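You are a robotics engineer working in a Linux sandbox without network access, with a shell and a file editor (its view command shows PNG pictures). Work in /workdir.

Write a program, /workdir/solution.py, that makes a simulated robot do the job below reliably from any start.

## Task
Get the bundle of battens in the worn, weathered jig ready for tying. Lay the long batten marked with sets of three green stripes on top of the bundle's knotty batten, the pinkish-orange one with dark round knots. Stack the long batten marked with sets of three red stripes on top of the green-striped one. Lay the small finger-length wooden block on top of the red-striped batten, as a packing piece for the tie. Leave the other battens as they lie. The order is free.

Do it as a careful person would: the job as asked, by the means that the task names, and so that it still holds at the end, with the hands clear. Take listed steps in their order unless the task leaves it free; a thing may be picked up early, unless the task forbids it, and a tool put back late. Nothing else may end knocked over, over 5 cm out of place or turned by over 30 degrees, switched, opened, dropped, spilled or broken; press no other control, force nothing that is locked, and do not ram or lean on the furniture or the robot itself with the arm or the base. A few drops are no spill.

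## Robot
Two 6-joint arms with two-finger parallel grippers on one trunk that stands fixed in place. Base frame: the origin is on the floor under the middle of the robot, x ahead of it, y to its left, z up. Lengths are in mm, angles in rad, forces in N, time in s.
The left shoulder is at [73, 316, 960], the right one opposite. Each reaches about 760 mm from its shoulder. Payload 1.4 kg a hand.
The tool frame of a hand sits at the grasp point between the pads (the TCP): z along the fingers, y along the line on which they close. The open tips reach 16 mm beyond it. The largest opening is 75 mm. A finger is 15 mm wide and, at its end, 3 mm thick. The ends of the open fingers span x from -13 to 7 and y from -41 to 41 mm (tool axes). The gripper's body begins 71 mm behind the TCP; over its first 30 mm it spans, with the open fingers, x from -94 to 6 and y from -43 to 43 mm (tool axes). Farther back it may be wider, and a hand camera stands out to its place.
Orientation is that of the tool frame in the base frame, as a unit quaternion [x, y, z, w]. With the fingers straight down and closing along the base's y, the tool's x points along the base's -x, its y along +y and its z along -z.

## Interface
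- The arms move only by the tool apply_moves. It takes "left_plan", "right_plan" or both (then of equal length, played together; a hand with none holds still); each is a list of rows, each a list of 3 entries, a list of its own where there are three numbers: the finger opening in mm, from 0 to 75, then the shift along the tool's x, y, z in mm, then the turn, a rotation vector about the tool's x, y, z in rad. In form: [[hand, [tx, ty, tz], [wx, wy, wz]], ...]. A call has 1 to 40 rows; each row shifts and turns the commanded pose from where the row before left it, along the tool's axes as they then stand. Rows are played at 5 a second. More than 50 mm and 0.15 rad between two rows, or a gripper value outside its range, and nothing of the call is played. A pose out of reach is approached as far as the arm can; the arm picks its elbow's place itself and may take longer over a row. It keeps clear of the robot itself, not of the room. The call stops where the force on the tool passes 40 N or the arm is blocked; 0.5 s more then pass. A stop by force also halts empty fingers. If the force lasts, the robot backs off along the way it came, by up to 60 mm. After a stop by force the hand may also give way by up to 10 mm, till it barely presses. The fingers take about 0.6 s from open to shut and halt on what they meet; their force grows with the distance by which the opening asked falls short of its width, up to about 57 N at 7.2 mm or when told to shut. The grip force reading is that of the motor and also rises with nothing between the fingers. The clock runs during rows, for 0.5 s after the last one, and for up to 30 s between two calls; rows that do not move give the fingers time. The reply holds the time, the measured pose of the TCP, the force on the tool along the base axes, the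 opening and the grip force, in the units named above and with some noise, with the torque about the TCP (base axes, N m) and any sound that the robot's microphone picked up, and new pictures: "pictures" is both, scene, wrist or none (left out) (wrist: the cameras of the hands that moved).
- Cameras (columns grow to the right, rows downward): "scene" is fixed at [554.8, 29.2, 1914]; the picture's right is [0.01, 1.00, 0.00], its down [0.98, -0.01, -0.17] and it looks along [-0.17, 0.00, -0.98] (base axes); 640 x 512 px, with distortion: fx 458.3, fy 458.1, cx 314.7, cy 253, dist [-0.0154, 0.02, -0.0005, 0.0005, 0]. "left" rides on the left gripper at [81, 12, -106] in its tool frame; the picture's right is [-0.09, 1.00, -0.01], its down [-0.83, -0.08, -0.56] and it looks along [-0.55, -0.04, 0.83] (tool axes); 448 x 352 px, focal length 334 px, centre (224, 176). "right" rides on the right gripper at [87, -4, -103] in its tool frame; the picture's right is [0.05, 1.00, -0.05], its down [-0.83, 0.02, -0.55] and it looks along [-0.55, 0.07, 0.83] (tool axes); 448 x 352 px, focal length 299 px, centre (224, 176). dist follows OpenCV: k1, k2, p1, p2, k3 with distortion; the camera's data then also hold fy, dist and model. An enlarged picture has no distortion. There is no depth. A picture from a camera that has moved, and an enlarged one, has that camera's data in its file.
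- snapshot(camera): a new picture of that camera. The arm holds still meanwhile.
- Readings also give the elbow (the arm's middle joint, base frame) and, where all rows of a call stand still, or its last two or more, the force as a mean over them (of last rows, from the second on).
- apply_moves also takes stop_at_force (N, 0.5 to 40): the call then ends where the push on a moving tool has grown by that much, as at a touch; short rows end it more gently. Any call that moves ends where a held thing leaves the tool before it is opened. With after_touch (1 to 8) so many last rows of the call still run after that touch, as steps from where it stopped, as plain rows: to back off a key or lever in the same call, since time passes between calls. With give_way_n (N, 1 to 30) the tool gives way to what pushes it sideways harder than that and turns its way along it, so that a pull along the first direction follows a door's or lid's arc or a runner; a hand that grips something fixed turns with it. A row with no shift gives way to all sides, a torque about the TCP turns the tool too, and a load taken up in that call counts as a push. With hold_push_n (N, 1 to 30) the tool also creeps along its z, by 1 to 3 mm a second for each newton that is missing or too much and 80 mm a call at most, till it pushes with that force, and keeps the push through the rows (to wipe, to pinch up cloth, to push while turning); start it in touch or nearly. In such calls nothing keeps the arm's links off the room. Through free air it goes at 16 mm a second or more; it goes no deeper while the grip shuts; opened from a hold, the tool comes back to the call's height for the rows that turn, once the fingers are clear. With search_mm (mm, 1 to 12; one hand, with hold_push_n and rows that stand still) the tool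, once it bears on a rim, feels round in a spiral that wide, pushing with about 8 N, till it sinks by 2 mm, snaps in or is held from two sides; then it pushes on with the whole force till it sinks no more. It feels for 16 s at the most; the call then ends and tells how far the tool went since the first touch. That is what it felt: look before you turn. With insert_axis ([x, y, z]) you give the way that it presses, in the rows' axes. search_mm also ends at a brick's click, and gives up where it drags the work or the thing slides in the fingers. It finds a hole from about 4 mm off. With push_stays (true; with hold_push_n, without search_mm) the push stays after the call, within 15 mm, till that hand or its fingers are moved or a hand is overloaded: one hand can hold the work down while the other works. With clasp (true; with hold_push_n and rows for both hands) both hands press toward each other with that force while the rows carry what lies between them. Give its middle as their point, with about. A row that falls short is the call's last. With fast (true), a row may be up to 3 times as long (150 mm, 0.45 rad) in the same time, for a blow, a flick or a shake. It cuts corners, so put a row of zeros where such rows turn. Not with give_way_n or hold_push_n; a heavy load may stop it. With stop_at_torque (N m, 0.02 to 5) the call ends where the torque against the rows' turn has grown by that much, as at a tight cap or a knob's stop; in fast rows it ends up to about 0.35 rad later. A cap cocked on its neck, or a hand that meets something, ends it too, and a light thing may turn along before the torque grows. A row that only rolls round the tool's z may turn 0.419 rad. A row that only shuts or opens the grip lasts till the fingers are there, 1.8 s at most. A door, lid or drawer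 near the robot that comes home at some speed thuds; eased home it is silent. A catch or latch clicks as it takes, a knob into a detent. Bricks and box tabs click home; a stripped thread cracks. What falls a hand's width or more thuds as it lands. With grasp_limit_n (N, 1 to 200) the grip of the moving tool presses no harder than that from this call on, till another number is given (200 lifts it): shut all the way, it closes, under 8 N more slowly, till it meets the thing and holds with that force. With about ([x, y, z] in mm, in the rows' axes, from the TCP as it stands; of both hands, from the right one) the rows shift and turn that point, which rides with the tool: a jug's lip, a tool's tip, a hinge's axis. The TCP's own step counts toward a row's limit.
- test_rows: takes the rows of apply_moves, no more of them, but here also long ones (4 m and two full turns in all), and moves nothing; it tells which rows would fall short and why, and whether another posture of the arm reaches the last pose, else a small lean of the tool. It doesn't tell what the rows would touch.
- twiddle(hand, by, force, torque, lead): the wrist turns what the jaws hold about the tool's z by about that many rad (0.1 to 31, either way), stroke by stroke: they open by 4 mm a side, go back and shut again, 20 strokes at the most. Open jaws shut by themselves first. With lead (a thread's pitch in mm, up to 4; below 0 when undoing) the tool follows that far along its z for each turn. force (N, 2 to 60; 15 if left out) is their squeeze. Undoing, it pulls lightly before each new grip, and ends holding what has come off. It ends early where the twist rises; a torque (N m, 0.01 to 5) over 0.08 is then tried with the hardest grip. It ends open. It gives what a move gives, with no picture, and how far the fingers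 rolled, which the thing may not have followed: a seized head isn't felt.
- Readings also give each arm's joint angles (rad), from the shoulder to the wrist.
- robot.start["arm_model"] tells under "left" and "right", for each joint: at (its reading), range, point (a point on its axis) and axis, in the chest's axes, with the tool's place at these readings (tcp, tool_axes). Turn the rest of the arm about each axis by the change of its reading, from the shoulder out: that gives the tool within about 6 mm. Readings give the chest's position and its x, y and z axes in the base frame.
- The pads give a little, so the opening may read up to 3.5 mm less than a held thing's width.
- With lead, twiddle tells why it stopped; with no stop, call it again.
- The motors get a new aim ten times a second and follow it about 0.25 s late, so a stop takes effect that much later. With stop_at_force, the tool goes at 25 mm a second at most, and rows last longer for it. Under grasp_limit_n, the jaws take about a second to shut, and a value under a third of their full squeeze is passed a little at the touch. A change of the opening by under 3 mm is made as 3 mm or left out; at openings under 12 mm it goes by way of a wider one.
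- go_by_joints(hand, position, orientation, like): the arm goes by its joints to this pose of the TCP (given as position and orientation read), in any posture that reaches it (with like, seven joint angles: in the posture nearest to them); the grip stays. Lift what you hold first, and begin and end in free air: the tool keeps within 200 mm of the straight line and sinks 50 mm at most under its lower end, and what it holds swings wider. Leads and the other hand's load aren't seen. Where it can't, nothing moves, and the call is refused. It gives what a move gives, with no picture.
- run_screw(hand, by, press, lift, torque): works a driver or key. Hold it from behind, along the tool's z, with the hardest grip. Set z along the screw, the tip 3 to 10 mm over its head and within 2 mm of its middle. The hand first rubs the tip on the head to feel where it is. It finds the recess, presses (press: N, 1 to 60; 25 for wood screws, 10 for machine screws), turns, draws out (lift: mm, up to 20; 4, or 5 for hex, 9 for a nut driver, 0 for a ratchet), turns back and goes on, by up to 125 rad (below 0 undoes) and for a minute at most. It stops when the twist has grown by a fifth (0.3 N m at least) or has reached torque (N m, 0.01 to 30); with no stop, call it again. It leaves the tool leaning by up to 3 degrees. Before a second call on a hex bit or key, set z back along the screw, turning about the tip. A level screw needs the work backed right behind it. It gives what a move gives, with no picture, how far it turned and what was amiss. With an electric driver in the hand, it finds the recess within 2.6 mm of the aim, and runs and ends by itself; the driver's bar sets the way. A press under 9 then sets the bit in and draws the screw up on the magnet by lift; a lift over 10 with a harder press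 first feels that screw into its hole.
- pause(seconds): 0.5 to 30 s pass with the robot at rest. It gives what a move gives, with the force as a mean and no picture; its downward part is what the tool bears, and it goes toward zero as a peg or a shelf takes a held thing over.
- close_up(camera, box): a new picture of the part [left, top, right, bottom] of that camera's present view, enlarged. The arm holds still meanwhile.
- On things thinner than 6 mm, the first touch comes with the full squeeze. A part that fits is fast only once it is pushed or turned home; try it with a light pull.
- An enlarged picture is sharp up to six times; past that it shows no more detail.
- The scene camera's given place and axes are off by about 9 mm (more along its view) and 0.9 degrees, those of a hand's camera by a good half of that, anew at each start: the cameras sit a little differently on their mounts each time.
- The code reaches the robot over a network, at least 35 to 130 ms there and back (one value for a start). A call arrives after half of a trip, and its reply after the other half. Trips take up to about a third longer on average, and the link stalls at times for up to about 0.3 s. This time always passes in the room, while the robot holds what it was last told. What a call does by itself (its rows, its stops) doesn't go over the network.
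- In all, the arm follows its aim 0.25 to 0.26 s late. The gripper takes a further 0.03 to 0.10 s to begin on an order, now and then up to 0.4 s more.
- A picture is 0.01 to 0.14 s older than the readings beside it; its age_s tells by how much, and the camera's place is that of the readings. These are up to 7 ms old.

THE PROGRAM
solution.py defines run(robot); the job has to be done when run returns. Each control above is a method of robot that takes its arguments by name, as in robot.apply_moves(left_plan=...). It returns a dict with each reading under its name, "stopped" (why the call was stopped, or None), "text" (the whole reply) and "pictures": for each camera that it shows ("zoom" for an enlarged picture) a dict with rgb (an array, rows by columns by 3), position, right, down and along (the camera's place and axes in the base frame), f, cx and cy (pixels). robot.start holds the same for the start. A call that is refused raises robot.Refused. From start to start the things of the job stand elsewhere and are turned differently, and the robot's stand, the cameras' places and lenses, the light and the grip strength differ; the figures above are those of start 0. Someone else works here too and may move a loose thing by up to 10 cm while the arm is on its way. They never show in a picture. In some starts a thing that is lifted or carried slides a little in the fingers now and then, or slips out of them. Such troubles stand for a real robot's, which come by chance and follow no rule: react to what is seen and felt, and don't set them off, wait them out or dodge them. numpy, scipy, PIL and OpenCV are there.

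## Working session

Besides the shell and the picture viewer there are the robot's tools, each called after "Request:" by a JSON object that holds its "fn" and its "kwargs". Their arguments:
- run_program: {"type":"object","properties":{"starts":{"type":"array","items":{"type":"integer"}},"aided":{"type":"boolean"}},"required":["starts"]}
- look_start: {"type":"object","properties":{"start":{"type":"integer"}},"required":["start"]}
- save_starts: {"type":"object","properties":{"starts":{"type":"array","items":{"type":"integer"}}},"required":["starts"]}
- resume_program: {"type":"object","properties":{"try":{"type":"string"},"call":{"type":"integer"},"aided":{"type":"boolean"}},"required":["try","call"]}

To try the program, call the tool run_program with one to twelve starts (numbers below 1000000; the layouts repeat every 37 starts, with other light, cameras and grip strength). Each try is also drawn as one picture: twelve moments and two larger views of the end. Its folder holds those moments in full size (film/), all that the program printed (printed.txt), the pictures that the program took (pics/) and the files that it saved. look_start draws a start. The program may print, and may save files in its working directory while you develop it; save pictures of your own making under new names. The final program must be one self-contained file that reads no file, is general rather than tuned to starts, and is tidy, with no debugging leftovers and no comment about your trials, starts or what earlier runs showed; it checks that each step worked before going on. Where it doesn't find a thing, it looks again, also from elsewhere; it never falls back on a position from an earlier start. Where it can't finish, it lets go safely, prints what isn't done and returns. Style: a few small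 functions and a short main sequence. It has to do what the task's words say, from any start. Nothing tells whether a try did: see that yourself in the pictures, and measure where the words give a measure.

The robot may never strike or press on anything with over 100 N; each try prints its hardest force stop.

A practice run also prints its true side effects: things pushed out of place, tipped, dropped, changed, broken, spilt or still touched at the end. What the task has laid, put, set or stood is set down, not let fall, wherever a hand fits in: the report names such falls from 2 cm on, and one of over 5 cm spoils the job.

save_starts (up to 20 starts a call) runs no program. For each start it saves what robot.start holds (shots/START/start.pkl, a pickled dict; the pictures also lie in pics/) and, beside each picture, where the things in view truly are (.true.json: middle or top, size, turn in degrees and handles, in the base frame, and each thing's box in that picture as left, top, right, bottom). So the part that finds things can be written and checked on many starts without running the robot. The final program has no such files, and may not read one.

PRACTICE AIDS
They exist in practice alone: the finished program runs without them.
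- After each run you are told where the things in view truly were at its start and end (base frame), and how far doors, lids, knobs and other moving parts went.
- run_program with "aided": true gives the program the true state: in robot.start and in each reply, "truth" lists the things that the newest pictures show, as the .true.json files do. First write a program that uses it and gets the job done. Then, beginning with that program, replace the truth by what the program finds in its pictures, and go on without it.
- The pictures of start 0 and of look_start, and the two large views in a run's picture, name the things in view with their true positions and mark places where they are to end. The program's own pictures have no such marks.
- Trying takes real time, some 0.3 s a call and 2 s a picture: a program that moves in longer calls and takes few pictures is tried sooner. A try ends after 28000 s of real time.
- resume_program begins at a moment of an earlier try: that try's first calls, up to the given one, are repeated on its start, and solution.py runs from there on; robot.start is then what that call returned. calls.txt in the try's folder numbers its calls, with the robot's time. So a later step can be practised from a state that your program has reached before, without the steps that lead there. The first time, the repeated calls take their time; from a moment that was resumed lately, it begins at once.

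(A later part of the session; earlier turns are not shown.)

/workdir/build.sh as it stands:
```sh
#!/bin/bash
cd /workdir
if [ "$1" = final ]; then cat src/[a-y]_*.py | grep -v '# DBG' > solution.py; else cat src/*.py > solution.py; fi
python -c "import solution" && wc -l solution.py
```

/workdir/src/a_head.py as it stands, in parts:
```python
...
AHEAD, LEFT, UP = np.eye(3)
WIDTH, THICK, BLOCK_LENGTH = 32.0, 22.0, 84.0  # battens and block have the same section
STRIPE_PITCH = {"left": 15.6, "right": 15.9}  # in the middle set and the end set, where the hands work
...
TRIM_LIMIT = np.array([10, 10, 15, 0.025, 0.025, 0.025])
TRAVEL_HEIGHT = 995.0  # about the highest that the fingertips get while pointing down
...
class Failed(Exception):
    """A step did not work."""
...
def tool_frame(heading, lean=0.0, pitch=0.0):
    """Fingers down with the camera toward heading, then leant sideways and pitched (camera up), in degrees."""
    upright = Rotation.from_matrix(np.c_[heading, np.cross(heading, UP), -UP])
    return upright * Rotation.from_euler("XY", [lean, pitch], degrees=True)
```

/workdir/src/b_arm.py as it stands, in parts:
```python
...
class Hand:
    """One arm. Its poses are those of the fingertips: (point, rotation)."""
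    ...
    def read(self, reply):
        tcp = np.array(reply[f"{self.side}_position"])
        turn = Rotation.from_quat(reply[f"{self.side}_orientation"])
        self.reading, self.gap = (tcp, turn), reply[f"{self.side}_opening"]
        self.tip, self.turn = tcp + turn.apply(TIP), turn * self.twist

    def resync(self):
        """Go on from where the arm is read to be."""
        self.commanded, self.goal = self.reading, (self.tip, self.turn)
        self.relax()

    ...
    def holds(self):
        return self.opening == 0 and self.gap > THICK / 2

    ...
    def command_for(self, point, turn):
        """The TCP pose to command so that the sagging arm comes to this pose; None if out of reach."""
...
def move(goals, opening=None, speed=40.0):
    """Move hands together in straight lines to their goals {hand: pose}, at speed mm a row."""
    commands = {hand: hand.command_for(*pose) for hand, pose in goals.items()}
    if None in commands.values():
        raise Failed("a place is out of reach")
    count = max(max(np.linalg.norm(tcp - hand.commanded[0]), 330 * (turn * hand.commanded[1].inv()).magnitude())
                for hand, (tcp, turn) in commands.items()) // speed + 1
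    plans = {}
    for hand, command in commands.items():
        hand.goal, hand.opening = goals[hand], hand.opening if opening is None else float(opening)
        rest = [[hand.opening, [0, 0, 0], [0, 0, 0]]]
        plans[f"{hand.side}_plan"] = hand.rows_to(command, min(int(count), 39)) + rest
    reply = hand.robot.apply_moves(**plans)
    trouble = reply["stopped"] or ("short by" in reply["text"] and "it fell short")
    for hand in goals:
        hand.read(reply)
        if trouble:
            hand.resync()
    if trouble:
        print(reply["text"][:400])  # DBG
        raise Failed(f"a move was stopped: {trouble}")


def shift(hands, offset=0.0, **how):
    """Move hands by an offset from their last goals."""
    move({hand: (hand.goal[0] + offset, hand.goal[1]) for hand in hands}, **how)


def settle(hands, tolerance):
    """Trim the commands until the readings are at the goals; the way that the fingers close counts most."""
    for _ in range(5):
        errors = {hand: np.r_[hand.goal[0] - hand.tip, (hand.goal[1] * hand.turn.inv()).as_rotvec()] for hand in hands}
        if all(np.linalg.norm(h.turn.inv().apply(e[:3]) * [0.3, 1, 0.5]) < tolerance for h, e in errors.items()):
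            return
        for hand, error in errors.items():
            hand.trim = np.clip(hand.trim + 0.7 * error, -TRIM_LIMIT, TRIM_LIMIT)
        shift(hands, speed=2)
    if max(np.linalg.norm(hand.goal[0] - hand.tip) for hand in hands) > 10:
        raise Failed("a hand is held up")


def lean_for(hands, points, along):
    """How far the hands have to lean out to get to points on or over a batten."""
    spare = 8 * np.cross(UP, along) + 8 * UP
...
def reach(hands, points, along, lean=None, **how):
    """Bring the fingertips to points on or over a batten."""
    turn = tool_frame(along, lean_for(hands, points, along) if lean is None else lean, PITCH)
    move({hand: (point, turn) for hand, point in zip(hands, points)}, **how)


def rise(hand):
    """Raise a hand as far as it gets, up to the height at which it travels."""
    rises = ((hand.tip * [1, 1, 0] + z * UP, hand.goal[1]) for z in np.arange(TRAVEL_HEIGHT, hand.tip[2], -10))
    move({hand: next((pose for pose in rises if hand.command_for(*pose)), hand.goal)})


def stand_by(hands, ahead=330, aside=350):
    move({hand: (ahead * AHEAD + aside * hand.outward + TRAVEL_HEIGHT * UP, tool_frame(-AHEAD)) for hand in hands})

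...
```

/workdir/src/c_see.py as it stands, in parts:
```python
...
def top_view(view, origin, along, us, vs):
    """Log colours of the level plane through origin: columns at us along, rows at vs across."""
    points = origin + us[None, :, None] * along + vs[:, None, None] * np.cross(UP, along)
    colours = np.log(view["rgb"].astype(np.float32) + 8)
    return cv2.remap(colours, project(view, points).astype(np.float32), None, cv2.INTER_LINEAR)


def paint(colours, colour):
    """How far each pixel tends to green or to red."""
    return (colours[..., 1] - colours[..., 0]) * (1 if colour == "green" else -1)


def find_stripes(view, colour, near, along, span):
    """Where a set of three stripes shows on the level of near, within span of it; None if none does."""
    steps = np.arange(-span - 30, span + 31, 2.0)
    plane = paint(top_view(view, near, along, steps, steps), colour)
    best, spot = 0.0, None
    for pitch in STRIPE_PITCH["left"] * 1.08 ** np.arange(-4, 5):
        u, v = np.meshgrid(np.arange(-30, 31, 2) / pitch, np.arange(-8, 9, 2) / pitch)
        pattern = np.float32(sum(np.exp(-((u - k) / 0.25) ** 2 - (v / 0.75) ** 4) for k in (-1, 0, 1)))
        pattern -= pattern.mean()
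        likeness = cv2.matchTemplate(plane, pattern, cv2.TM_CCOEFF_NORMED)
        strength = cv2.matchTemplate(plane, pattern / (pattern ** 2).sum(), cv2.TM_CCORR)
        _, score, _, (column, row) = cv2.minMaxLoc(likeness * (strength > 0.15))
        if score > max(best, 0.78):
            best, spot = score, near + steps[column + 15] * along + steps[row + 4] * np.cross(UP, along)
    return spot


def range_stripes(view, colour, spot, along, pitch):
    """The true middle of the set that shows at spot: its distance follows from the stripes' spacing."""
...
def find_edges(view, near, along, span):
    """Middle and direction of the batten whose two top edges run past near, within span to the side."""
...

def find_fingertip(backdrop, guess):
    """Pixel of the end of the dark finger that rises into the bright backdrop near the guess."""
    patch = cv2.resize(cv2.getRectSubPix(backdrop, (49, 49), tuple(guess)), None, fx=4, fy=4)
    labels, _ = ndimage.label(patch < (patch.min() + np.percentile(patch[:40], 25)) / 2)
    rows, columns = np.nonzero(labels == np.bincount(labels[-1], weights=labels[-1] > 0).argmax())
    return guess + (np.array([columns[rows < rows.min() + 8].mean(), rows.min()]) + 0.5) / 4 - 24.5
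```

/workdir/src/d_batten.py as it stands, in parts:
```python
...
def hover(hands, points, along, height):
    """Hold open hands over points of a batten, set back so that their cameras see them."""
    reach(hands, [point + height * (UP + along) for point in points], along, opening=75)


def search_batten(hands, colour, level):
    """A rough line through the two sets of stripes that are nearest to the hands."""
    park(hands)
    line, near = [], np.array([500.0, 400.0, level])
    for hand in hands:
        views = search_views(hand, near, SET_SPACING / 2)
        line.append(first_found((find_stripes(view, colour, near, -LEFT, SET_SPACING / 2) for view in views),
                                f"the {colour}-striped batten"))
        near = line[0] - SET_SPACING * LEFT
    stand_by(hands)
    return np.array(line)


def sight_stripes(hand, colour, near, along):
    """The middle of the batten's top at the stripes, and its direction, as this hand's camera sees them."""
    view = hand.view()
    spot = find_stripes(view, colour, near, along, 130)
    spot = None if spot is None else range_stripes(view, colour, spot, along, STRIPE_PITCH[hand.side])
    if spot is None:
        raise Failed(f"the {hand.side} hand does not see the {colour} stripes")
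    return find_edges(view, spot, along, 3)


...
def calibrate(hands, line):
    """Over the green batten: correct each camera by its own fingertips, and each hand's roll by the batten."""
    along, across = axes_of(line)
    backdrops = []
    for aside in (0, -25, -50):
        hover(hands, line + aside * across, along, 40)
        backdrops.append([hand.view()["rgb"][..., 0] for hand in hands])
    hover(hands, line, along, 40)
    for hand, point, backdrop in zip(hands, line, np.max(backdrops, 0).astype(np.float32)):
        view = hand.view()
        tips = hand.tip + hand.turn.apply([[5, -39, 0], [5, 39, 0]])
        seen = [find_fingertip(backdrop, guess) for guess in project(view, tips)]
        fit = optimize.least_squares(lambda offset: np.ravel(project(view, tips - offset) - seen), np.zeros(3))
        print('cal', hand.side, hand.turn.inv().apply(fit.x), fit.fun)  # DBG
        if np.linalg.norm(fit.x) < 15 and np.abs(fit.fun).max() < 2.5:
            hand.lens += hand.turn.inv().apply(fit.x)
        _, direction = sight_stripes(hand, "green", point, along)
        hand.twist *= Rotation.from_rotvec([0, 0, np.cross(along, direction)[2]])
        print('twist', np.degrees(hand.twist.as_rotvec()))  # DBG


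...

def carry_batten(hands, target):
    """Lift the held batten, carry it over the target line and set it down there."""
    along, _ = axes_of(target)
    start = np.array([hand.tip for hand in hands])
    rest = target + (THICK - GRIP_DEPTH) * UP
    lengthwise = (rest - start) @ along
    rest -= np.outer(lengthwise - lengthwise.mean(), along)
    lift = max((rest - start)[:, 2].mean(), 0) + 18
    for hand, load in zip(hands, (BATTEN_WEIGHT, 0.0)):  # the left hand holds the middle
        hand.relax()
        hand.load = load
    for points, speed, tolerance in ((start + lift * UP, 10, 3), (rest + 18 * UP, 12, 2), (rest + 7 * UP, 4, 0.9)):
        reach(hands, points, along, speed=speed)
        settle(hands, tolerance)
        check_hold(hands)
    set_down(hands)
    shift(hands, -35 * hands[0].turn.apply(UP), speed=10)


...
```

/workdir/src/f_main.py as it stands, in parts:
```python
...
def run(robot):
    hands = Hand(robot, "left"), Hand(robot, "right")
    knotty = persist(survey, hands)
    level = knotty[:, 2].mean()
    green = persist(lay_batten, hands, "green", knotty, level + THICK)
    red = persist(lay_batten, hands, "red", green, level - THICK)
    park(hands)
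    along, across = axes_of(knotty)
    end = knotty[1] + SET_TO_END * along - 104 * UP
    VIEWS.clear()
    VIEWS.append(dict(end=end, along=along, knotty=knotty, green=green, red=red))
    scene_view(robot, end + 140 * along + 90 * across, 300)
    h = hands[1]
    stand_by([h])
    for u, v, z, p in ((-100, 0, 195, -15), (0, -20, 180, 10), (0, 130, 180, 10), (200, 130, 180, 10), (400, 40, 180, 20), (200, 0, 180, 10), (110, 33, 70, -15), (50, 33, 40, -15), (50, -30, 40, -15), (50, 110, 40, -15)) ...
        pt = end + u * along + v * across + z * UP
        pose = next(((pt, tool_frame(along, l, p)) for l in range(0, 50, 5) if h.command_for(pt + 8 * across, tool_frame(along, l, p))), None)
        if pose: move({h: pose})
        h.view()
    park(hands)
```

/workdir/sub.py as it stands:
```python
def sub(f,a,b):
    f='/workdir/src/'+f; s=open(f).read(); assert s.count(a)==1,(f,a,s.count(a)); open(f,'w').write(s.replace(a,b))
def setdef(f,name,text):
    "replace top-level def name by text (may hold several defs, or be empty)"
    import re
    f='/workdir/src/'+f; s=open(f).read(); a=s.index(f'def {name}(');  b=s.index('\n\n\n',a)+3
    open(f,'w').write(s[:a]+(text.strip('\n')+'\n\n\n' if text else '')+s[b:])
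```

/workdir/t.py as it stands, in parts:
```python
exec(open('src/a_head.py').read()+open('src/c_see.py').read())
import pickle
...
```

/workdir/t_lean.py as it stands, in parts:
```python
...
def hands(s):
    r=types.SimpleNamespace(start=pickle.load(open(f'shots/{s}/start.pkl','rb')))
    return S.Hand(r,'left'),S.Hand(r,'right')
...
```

```bash
cd /workdir && python - <<'E'
from sub import *
setdef('b_arm.py','settle','''
def settle(hands, tolerance):
    """Trim the commands until the readings are at the goals; the way that the fingers close counts most."""
    for _ in range(5):
        errors = np.array([np.r_[h.goal[0] - h.tip, (h.goal[1] * h.turn.inv()).as_rotvec()] for h in hands])
        if np.linalg.norm(hands[0].turn.inv().apply(errors[:, :3]) * [0.3, 1, 0.5], axis=1).max() < tolerance:
            return
        if sum(hand.holds() for hand in hands) == 2:  # hands on one batten can only roll it, together
            errors[:, 3:] = errors[:, 3:].mean(0) * LEFT
        for hand, error in zip(hands, errors):
            hand.trim = np.clip(hand.trim + 0.7 * error, -TRIM_LIMIT, TRIM_LIMIT)
        shift(hands, speed=2)
    if max(np.linalg.norm(hand.goal[0] - hand.tip) for hand in hands) > 10:
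        raise Failed("a hand is held up")
''')
setdef('b_arm.py','rise','''
def rise(hand):
    """Raise a hand as far as it gets, up to the height at which it travels."""
    for height in np.arange(TRAVEL_HEIGHT, hand.tip[2], -10):
        pose = hand.tip * [1, 1, 0] + height * UP, hand.goal[1]
        if hand.command_for(*pose):
            return move({hand: pose})
''')
sub('b_arm.py','''    trouble = reply["stopped"] or ("short by" in reply["text"] and "it fell short")
    for hand in goals:
        hand.read(reply)
        if trouble:
            hand.resync()
    if trouble:
        print(reply["text"][:400])  # DBG
        raise Failed(f"a move was stopped: {trouble}")
''','''    print(*[l for l in reply["text"].splitlines() if not l.startswith(("time_s", "left_", "right_", "chest"))], end="")  # DBG
    for hand in goals:
        hand.read(reply)
    missed = max(np.linalg.norm(hand.tip - hand.goal[0]) for hand in goals)
    if reply["stopped"] or "short by" in reply["text"] and missed > 20:
        for hand in goals:
            hand.resync()
        raise Failed(f"a move was stopped: {reply['stopped'] or 'it fell short'}")
''')
setdef('c_see.py','find_stripes','''
def find_stripes(view, colour, near, along, span):
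    """Where a set of three stripes shows on the level of near, within span of it; None if none does."""
    u, v = np.meshgrid(np.arange(-30, 31, 2), np.arange(-8, 9, 2)) / np.array(STRIPE_PITCH["left"])
    pattern = np.float32(sum(np.exp(-((u - k) / 0.25) ** 2 - (v / 0.75) ** 4) for k in (-1, 0, 1)))
    pattern -= pattern.mean()
    best, spot = 0.78, None
    for scale in 1.08 ** np.arange(-6, 8):
        steps = np.arange(-span - 30, span + 31, 2 * scale)
        plane = paint(top_view(view, near, along, steps, steps), colour)
        likeness = cv2.matchTemplate(plane, pattern, cv2.TM_CCOEFF_NORMED)
        strength = cv2.matchTemplate(plane, pattern / (pattern ** 2).sum(), cv2.TM_CCORR)
        _, score, _, (column, row) = cv2.minMaxLoc(likeness * (strength > 0.15))
        if score > best:
            best, spot = score, near + steps[column + 15] * along + steps[row + 4] * np.cross(UP, along)
    return spot
''')
setdef('c_see.py','find_fingertip','''
def find_fingertip(backdrop, guess):
    """Pixel of the end of the dark finger that rises into the bright backdrop near the guess."""
    patch = cv2.resize(cv2.getRectSubPix(backdrop, (81, 81), tuple(guess)), None, fx=4, fy=4)
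    dark = patch < (np.percentile(patch, 2) + np.percentile(patch[:60], 25)) / 2
    labels, _ = ndimage.label(ndimage.binary_opening(dark, np.ones((8, 8))))
    rows, columns = np.nonzero(labels == np.bincount(labels[-1], weights=labels[-1] > 0).argmax())
    return guess + (np.array([columns[rows < rows.min() + 8].mean(), rows.min()]) + 0.5) / 4 - 40.5
''')
setdef('d_batten.py','sight_stripes','''
def stripe_search(hand, colour, near, along):
    """The batten's top at the stripes and its direction, as the hand sees them from here, then from elsewhere."""
    for aside in (0, 50, -50, None):
        view = hand.view()
        spot = find_stripes(view, colour, near, along, 130)
        spot = None if spot is None else range_stripes(view, colour, spot, along, STRIPE_PITCH[hand.side])
        if spot is not None:
            return find_edges(view, spot, along, 3)
        if aside is None:
            raise Failed(f"the {hand.side} hand does not see the {colour} stripes")
        hover([hand], [near + 40 * along + aside * np.cross(UP, along)], along, 100)
'''.replace('stripe_search','sight_stripes'))
sub('d_batten.py','''    for aside in (0, -25, -50):
        hover(hands, line + aside * across, along, 40)''','''    for aside in (-75, -50, 20, 45):
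        hover(hands, line + aside * across - 50 * along, along, 40)''')
sub('d_batten.py','np.linalg.norm(fit.x) < 15 and np.abs(fit.fun).max() < 2.5','np.linalg.norm(fit.x) < 35 and np.abs(fit.fun).max() < 3')
sub('d_batten.py','''    for points, speed, tolerance in ((start + lift * UP, 10, 3), (rest + 18 * UP, 12, 2), (rest + 7 * UP, 4, 0.9)):
        reach(hands, points, along, speed=speed)
''','''    for points, speed, tolerance in ((start + lift * UP, 10, 4), (rest + 18 * UP, 12, 2), (rest + 7 * UP, 4, 0.9)):
        match_leans(hands)
        reach(hands, points, along, speed=speed)
''')
sub('d_batten.py','def carry_batten(','''def match_leans(hands):
    """A batten that sits square in both hands makes them lean alike, whatever their readings say."""
    if all(hand.gap < WIDTH + 0.3 for hand in hands):
        difference = (hands[0].turn.inv() * hands[1].turn).as_rotvec()[0]
        for hand, share in zip(hands, (0.5, -0.5)):
            hand.twist *= Rotation.from_rotvec([share * difference, 0, 0])
        print('twist lean', np.degrees(difference).round(1))  # DBG


def carry_batten(''')
sub('f_main.py','(110, 33, 70, -15), (50, 33, 40, -15), (50, -30, 40, -15), (50, 110, 40, -15))','(130, 33, 70, -15), (80, 33, 40, -20), (80, -30, 40, -20), (80, 100, 40, -20), (130, 33, 70, -15))')
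sub('f_main.py','    VIEWS.clear()\n','')
sub('f_main.py','if h.command_for(pt + 8 * across, tool_frame(along, l, p))','if h.command_for(pt + 8 * across, tool_frame(along, l, p)) and h.command_for(pt, tool_frame(along, l, p))')
E
cat > src/z_dev.py <<'E'
# ---- development harness
import pickle, traceback
np.set_printoptions(precision=1, suppress=True, linewidth=200)
_run = run; _move = move; _view = Hand.view; VIEWS = []; _scene = scene_view
def _v(self):
    v = _view(self); VIEWS.append(dict(v, side=self.side, tip=self.tip, turn=self.turn.as_quat(), gap=self.gap)); print('view', len(VIEWS) - 1, self.side); return v
Hand.view = _v
def scene_view(*a):
    v = _scene(*a); VIEWS.append(dict(v, side='scene')); print('view', len(VIEWS) - 1, 'scene'); return v
def move(goals, **k):
    import sys
    f = sys._getframe(1); names = []
    while f and f.f_code.co_name != 'run': names.append(f.f_code.co_name); f = f.f_back
    try: _move(goals, **k)
    finally:
        print('  mv', '<'.join(names[:3]), *[f"| {h.side[0]} {goals[h][0].round()} e{h.tip - goals[h][0]} r{np.degrees((h.turn * goals[h][1].inv()).as_rotvec())} t{h.trim[:3].round()} ln{np.degrees(np.arcsin(goals[h][1].as_matrix()[2, 1])):.0f} g{h.gap}" for h in goals])
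def run(robot):
    import io, contextlib
    out = io.StringIO()
    try:
        with contextlib.redirect_stdout(out): _run(robot)
    except Exception: out.write(traceback.format_exc()); print('EXC', traceback.format_exc()[-100:])
    open('log.txt', 'w').write(out.getvalue()); pickle.dump(VIEWS, open('views.pkl', 'wb'))
E
cat > lg.sh <<'E'
#!/bin/bash
# lg.sh RUN [starts]: short log
r=$1; shift
ds="$@"; [ -z "$ds" ] && ds=$(ls -d runs/${r}_start* | sed 's/.*start//' | sort -n)
for s in $ds; do echo "== $s: $(sed 's/  mv .*//' runs/${r}_start$s/log.txt | grep -vE "^(${X:-cal|twist|knot}| |$)" | awk '/^view/{v=$2;next}{printf "%s:%s; ", v, substr($0,1,170)}' | tr -s ' ' | sed 's/error //g; s/ False//g')"; done
E
chmod +x lg.sh; ./build.sh
```

```text
578 solution.py
```

Request:
{"fn": "run_program", "kwargs": {"starts": [5,6,14,18,21,22,27,31,35,26]}}

```text
start 5: the program ran to its end; ended at 216 s after 187 calls; force stops 0; side effects: none; picture: runs/012_start5/film.png
truly, at the start (base frame, mm): green-marked batten middle [496.0, 392.0, 894.0], turned -90.0 degrees; knotty batten middle [428.0, 379.0, 872.0], turned -91.0 degrees; red-marked batten middle [556.0, 383.0, 850.0], turned -90.0 degrees; short batten end middle [495.0, -254.0, 790.0], turned 24.0 degrees; wooden batten middle [428.0, 383.0, 850.0], turned -91.0 degrees; wooden batten middle [461.0, 382.0, 872.0], turned -91.0 degrees; wooden batten middle [461.0, 379.0, 850.0], turned -91.0 degrees; wooden batten middle [493.0, 393.0, 872.0], turned -91.0 degrees; wooden batten middle [493.0, 375.0, 850.0], turned -91.0 degrees
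truly, at the end (base frame, mm): green-marked batten middle [429.0, 393.0, 894.0], turned -91.0 degrees; knotty batten middle [428.0, 379.0, 872.0], turned -91.0 degrees; red-marked batten middle [429.0, 390.0, 916.0], turned -91.0 degrees; short batten end middle [495.0, -254.0, 790.0], turned 24.0 degrees; wooden batten middle [428.0, 383.0, 850.0], turned -91.0 degrees; wooden batten middle [461.0, 382.0, 872.0], turned -91.0 degrees; wooden batten middle [461.0, 379.0, 850.0], turned -91.0 degrees; wooden batten middle [493.0, 393.0, 872.0], turned -91.0 degrees; wooden batten middle [493.0, 375.0, 850.0], turned -91.0 degrees

start 6: the program ran to its end; ended at 149 s after 133 calls; force stops 0; side effects: none; picture: runs/012_start6/film.png
truly, at the start (base frame, mm): green-marked batten middle [531.0, 343.0, 882.0], turned -96.0 degrees; knotty batten middle [462.0, 338.0, 860.0], turned -97.0 degrees; red-marked batten middle [590.0, 328.0, 838.0], turned -96.0 degrees; short batten end middle [417.0, -297.0, 778.0], turned 78.0 degrees; wooden batten middle [462.0, 342.0, 838.0], turned -97.0 degrees; wooden batten middle [495.0, 338.0, 860.0], turned -97.0 degrees; wooden batten middle [494.0, 334.0, 838.0], turned -97.0 degrees; wooden batten middle [529.0, 345.0, 860.0], turned -97.0 degrees; wooden batten middle [527.0, 327.0, 838.0], turned -97.0 degrees
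truly, at the end (base frame, mm): green-marked batten middle [462.0, 346.0, 882.0], turned -97.0 degrees; knotty batten middle [462.0, 338.0, 860.0], turned -97.0 degrees; red-marked batten middle [460.0, 343.0, 904.0], turned -97.0 degrees; short batten end middle [417.0, -297.0, 778.0], turned 78.0 degrees; wooden batten middle [462.0, 342.0, 838.0], turned -97.0 degrees; wooden batten middle [495.0, 338.0, 860.0], turned -97.0 degrees; wooden batten middle [494.0, 334.0, 838.0], turned -97.0 degrees; wooden batten middle [529.0, 345.0, 860.0], turned -97.0 degrees; wooden batten middle [527.0, 327.0, 838.0], turned -97.0 degrees

start 14: the program ran to its end; ended at 201 s after 166 calls; force stops 0; side effects: none; picture: runs/012_start14/film.png
truly, at the start (base frame, mm): green-marked batten middle [505.0, 460.0, 878.0], turned -89.0 degrees; knotty batten middle [436.0, 446.0, 856.0], turned -90.0 degrees; red-marked batten middle [585.0, 493.0, 834.0], turned -87.0 degrees; short batten end middle [486.0, -172.0, 774.0], turned 53.0 degrees; wooden batten middle [436.0, 450.0, 834.0], turned -90.0 degrees; wooden batten middle [469.0, 450.0, 856.0], turned -90.0 degrees; wooden batten middle [469.0, 447.0, 834.0], turned -90.0 degrees; wooden batten middle [502.0, 461.0, 856.0], turned -90.0 degrees; wooden batten middle [502.0, 443.0, 834.0], turned -90.0 degrees
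truly, at the end (base frame, mm): green-marked batten middle [436.0, 455.0, 878.0], turned -90.0 degrees; knotty batten middle [436.0, 446.0, 856.0], turned -90.0 degrees; red-marked batten middle [434.0, 454.0, 900.0], turned -90.0 degrees; short batten end middle [486.0, -172.0, 774.0], turned 53.0 degrees; wooden batten middle [436.0, 450.0, 834.0], turned -90.0 degrees; wooden batten middle [469.0, 450.0, 856.0], turned -90.0 degrees; wooden batten middle [469.0, 447.0, 834.0], turned -90.0 degrees; wooden batten middle [500.0, 462.0, 856.0], turned -90.0 degrees; wooden batten middle [502.0, 443.0, 834.0], turned -90.0 degrees

start 18: the program ran to its end; ended at 210 s after 180 calls; force stops 0; side effects: none; picture: runs/012_start18/film.png
truly, at the start (base frame, mm): green-marked batten middle [539.0, 417.0, 885.0], turned -90.0 degrees; knotty batten middle [471.0, 404.0, 863.0], turned -91.0 degrees; red-marked batten middle [630.0, 445.0, 841.0], turned -90.0 degrees; short batten end middle [426.0, -171.0, 781.0], turned -130.0 degrees; wooden batten middle [471.0, 408.0, 841.0], turned -91.0 degrees; wooden batten middle [503.0, 407.0, 863.0], turned -91.0 degrees; wooden batten middle [503.0, 404.0, 841.0], turned -91.0 degrees; wooden batten middle [536.0, 418.0, 863.0], turned -91.0 degrees; wooden batten middle [536.0, 400.0, 841.0], turned -91.0 degrees
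truly, at the end (base frame, mm): green-marked batten middle [471.0, 415.0, 885.0], turned -90.0 degrees; knotty batten middle [471.0, 404.0, 863.0], turned -91.0 degrees; red-marked batten middle [472.0, 414.0, 907.0], turned -90.0 degrees; short batten end middle [426.0, -171.0, 781.0], turned -130.0 degrees; wooden batten middle [471.0, 408.0, 841.0], turned -91.0 degrees; wooden batten middle [503.0, 407.0, 863.0], turned -91.0 degrees; wooden batten middle [535.0, 418.0, 863.0], turned -91.0 degrees; wooden batten middle [536.0, 400.0, 841.0], turned -91.0 degrees

start 21: the program ran to its end; ended at 246 s after 193 calls; force stops 0; side effects: batten is still touched; picture: runs/012_start21/film.png
truly, at the start (base frame, mm): green-marked batten middle [525.0, 460.0, 881.0], turned -87.0 degrees; knotty batten middle [457.0, 444.0, 859.0], turned -88.0 degrees; red-marked batten middle [632.0, 495.0, 837.0], turned -84.0 degrees; short batten end middle [542.0, -304.0, 777.0], turned 55.0 degrees; wooden batten middle [457.0, 448.0, 837.0], turned -88.0 degrees; wooden batten middle [490.0, 449.0, 859.0], turned -88.0 degrees; wooden batten middle [490.0, 445.0, 837.0], turned -88.0 degrees; wooden batten middle [522.0, 461.0, 859.0], turned -88.0 degrees; wooden batten middle [523.0, 443.0, 837.0], turned -88.0 degrees
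truly, at the end (base frame, mm): green-marked batten middle [457.0, 457.0, 881.0], turned -88.0 degrees; knotty batten middle [457.0, 444.0, 859.0], turned -88.0 degrees; red-marked batten middle [632.0, 495.0, 837.0], turned -84.0 degrees; short batten end middle [542.0, -304.0, 777.0], turned 55.0 degrees; wooden batten middle [520.0, 461.0, 859.0], turned -88.0 degrees; wooden batten middle [522.0, 443.0, 837.0], turned -88.0 degrees; wooden batten middle [489.0, 449.0, 859.0], turned -88.0 degrees; wooden batten middle [489.0, 445.0, 837.0], turned -88.0 degrees; wooden batten middle [457.0, 448.0, 837.0], turned -88.0 degrees; wooden batten middle [809.0, 510.0, 799.0], turned -90.0 degrees; wooden batten middle [795.0, 417.0, 777.0], turned -91.0 degrees; wooden batten middle [856.0, 444.0, 777.0], turned -91.0 degrees; wooden batten middle [885.0, 462.0, 799.0], turned -92.0 degrees; wooden batten middle [915.0, 512.0, 821.0], turned -90.0 degrees; wooden batten middle [846.0, 592.0, 799.0], turned -91.0 degrees; wooden batten middle [932.0, 444.0, 777.0], turned -88.0 degrees
EXC  line 532, in persist
    raise Failed(mishap) from None
<run_path>.Failed: a place is out of reach

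start 22: the program ran to its end; ended at 447 s after 382 calls; force stops 0; side effects: batten is still touched; stock is still touched; picture: runs/012_start22/film.png
truly, at the start (base frame, mm): green-marked batten middle [550.0, 382.0, 892.0], turned -91.0 degrees; knotty batten middle [482.0, 370.0, 870.0], turned -92.0 degrees; red-marked batten middle [622.0, 292.0, 848.0], turned -91.0 degrees; short batten end middle [427.0, -240.0, 788.0], turned 96.0 degrees; wooden batten middle [482.0, 374.0, 848.0], turned -92.0 degrees; wooden batten middle [515.0, 373.0, 870.0], turned -92.0 degrees; wooden batten middle [515.0, 369.0, 848.0], turned -92.0 degrees; wooden batten middle [548.0, 383.0, 870.0], turned -92.0 degrees; wooden batten middle [547.0, 365.0, 848.0], turned -92.0 degrees
truly, at the end (base frame, mm): green-marked batten middle [494.0, 385.0, 892.0], turned -92.0 degrees; knotty batten middle [482.0, 370.0, 870.0], turned -92.0 degrees; red-marked batten middle [622.0, 292.0, 848.0], turned -91.0 degrees; short batten end middle [427.0, -240.0, 788.0], turned 96.0 degrees; wooden batten middle [516.0, 373.0, 870.0], turned -92.0 degrees; wooden batten middle [482.0, 374.0, 848.0], turned -92.0 degrees; wooden batten middle [548.0, 383.0, 870.0], turned -92.0 degrees; wooden batten middle [547.0, 365.0, 848.0], turned -92.0 degrees; wooden batten middle [817.0, 322.0, 788.0], turned -94.0 degrees; wooden batten middle [837.0, 413.0, 810.0], turned -94.0 degrees; wooden batten middle [880.0, 345.0, 788.0], turned -95.0 degrees; wooden batten middle [910.0, 360.0, 810.0], turned -95.0 degrees
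EXC ne 532, in persist
    raise Failed(mishap) from None
<run_path>.Failed: the fingers do not hold it

start 27: the program ran to its end; ended at 226 s after 183 calls; force stops 0; side effects: stock is still touched; picture: runs/012_start27/film.png
truly, at the start (base frame, mm): green-marked batten middle [488.0, 441.0, 882.0], turned -91.0 degrees; knotty batten middle [419.0, 429.0, 860.0], turned -91.0 degrees; red-marked batten middle [537.0, 456.0, 838.0], turned -91.0 degrees; short batten end middle [489.0, -494.0, 778.0], turned -14.0 degrees; wooden batten middle [419.0, 433.0, 838.0], turned -91.0 degrees; wooden batten middle [452.0, 432.0, 860.0], turned -91.0 degrees; wooden batten middle [452.0, 429.0, 838.0], turned -91.0 degrees; wooden batten middle [485.0, 443.0, 860.0], turned -91.0 degrees; wooden batten middle [485.0, 424.0, 838.0], turned -91.0 degrees
truly, at the end (base frame, mm): green-marked batten middle [417.0, 437.0, 882.0], turned -91.0 degrees; knotty batten middle [419.0, 429.0, 860.0], turned -92.0 degrees; red-marked batten middle [537.0, 456.0, 838.0], turned -91.0 degrees; short batten end middle [489.0, -494.0, 778.0], turned -14.0 degrees; wooden batten middle [452.0, 432.0, 860.0], turned -91.0 degrees; wooden batten middle [419.0, 433.0, 838.0], turned -91.0 degrees; wooden batten middle [452.0, 429.0, 838.0], turned -91.0 degrees; wooden batten middle [485.0, 443.0, 860.0], turned -91.0 degrees; wooden batten middle [485.0, 424.0, 838.0], turned -91.0 degrees; wooden batten middle [755.0, 383.0, 778.0], turned -94.0 degrees; wooden batten middle [774.0, 474.0, 800.0], turned -93.0 degrees; wooden batten middle [818.0, 406.0, 778.0], turned -94.0 degrees; wooden batten middle [848.0, 422.0, 800.0], turned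 -95.0 degrees
EXC ne 532, in persist
    raise Failed(mishap) from None
<run_path>.Failed: the fingers do not hold it

start 31: the program ran to its end; ended at 216 s after 185 calls; force stops 0; side effects: none; picture: runs/012_start31/film.png
truly, at the start (base frame, mm): green-marked batten middle [471.0, 453.0, 891.0], turned -85.0 degrees; knotty batten middle [404.0, 434.0, 869.0], turned -85.0 degrees; red-marked batten middle [569.0, 537.0, 847.0], turned -82.0 degrees; short batten end middle [533.0, -157.0, 787.0], turned -49.0 degrees; wooden batten middle [404.0, 438.0, 847.0], turned -85.0 degrees; wooden batten middle [437.0, 440.0, 869.0], turned -85.0 degrees; wooden batten middle [468.0, 454.0, 869.0], turned -85.0 degrees; wooden batten middle [470.0, 436.0, 847.0], turned -85.0 degrees
truly, at the end (base frame, mm): green-marked batten middle [406.0, 446.0, 891.0], turned -86.0 degrees; knotty batten middle [404.0, 434.0, 869.0], turned -85.0 degrees; red-marked batten middle [406.0, 447.0, 913.0], turned -86.0 degrees; short batten end middle [533.0, -157.0, 787.0], turned -49.0 degrees; wooden batten middle [404.0, 438.0, 847.0], turned -85.0 degrees; wooden batten middle [436.0, 440.0, 869.0], turned -85.0 degrees; wooden batten middle [437.0, 437.0, 847.0], turned -85.0 degrees; wooden batten middle [468.0, 454.0, 869.0], turned -85.0 degrees; wooden batten middle [470.0, 436.0, 847.0], turned -85.0 degrees

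start 35: the program ran to its end; ended at 194 s after 173 calls; force stops 0; side effects: batten is still touched; picture: runs/012_start35/film.png
truly, at the start (base frame, mm): green-marked batten middle [565.0, 368.0, 882.0], turned -96.0 degrees; knotty batten middle [495.0, 362.0, 860.0], turned -97.0 degrees; red-marked batten middle [697.0, 378.0, 838.0], turned -101.0 degrees; short batten end middle [418.0, -215.0, 778.0], turned 42.0 degrees; wooden batten middle [496.0, 366.0, 838.0], turned -97.0 degrees; wooden batten middle [528.0, 362.0, 860.0], turned -97.0 degrees; wooden batten middle [528.0, 359.0, 838.0], turned -97.0 degrees; wooden batten middle [562.0, 370.0, 860.0], turned -97.0 degrees; wooden batten middle [560.0, 351.0, 838.0], turned -97.0 degrees
truly, at the end (base frame, mm): green-marked batten middle [542.0, 367.0, 882.0], turned -96.0 degrees; knotty batten middle [495.0, 362.0, 860.0], turned -97.0 degrees; red-marked batten middle [697.0, 378.0, 838.0], turned -101.0 degrees; short batten end middle [418.0, -215.0, 778.0], turned 42.0 degrees; wooden batten middle [562.0, 370.0, 860.0], turned -97.0 degrees; wooden batten middle [528.0, 363.0, 860.0], turned -97.0 degrees; wooden batten middle [560.0, 352.0, 838.0], turned -97.0 degrees; wooden batten middle [496.0, 366.0, 838.0], turned -97.0 degrees; wooden batten middle [825.0, 285.0, 778.0], turned -99.0 degrees; wooden batten middle [853.0, 374.0, 800.0], turned -99.0 degrees; wooden batten middle [890.0, 303.0, 778.0], turned -100.0 degrees; wooden batten middle [921.0, 315.0, 800.0], turned -100.0 degrees; wooden batten middle [902.0, 451.0, 800.0], turned -100.0 degrees; wooden batten middle [959.0, 361.0, 822.0], turned -99.0 degrees; wooden batten middle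 [965.0, 291.0, 778.0], turned -97.0 degrees
EXC n.py", line 532, in persist
    raise Failed(mishap) from None
<run_path>.Failed: a hand is held up

start 26: the program ran to its end; ended at 174 s after 147 calls; force stops 0; side effects: none; picture: runs/012_start26/film.png
truly, at the start (base frame, mm): green-marked batten middle [476.0, 432.0, 879.0], turned -83.0 degrees; knotty batten middle [410.0, 412.0, 857.0], turned -84.0 degrees; red-marked batten middle [537.0, 431.0, 835.0], turned -83.0 degrees; short batten end middle [711.0, -272.0, 775.0], turned 10.0 degrees; wooden batten middle [409.0, 416.0, 835.0], turned -84.0 degrees; wooden batten middle [442.0, 419.0, 857.0], turned -84.0 degrees; wooden batten middle [442.0, 415.0, 835.0], turned -84.0 degrees; wooden batten middle [473.0, 434.0, 857.0], turned -84.0 degrees; wooden batten middle [475.0, 415.0, 835.0], turned -84.0 degrees
truly, at the end (base frame, mm): green-marked batten middle [411.0, 422.0, 879.0], turned -84.0 degrees; knotty batten middle [410.0, 412.0, 857.0], turned -84.0 degrees; red-marked batten middle [413.0, 418.0, 901.0], turned -84.0 degrees; short batten end middle [711.0, -272.0, 775.0], turned 10.0 degrees; wooden batten middle [409.0, 416.0, 835.0], turned -84.0 degrees; wooden batten middle [442.0, 419.0, 857.0], turned -84.0 degrees; wooden batten middle [473.0, 434.0, 857.0], turned -84.0 degrees; wooden batten middle [475.0, 415.0, 835.0], turned -84.0 degrees
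```

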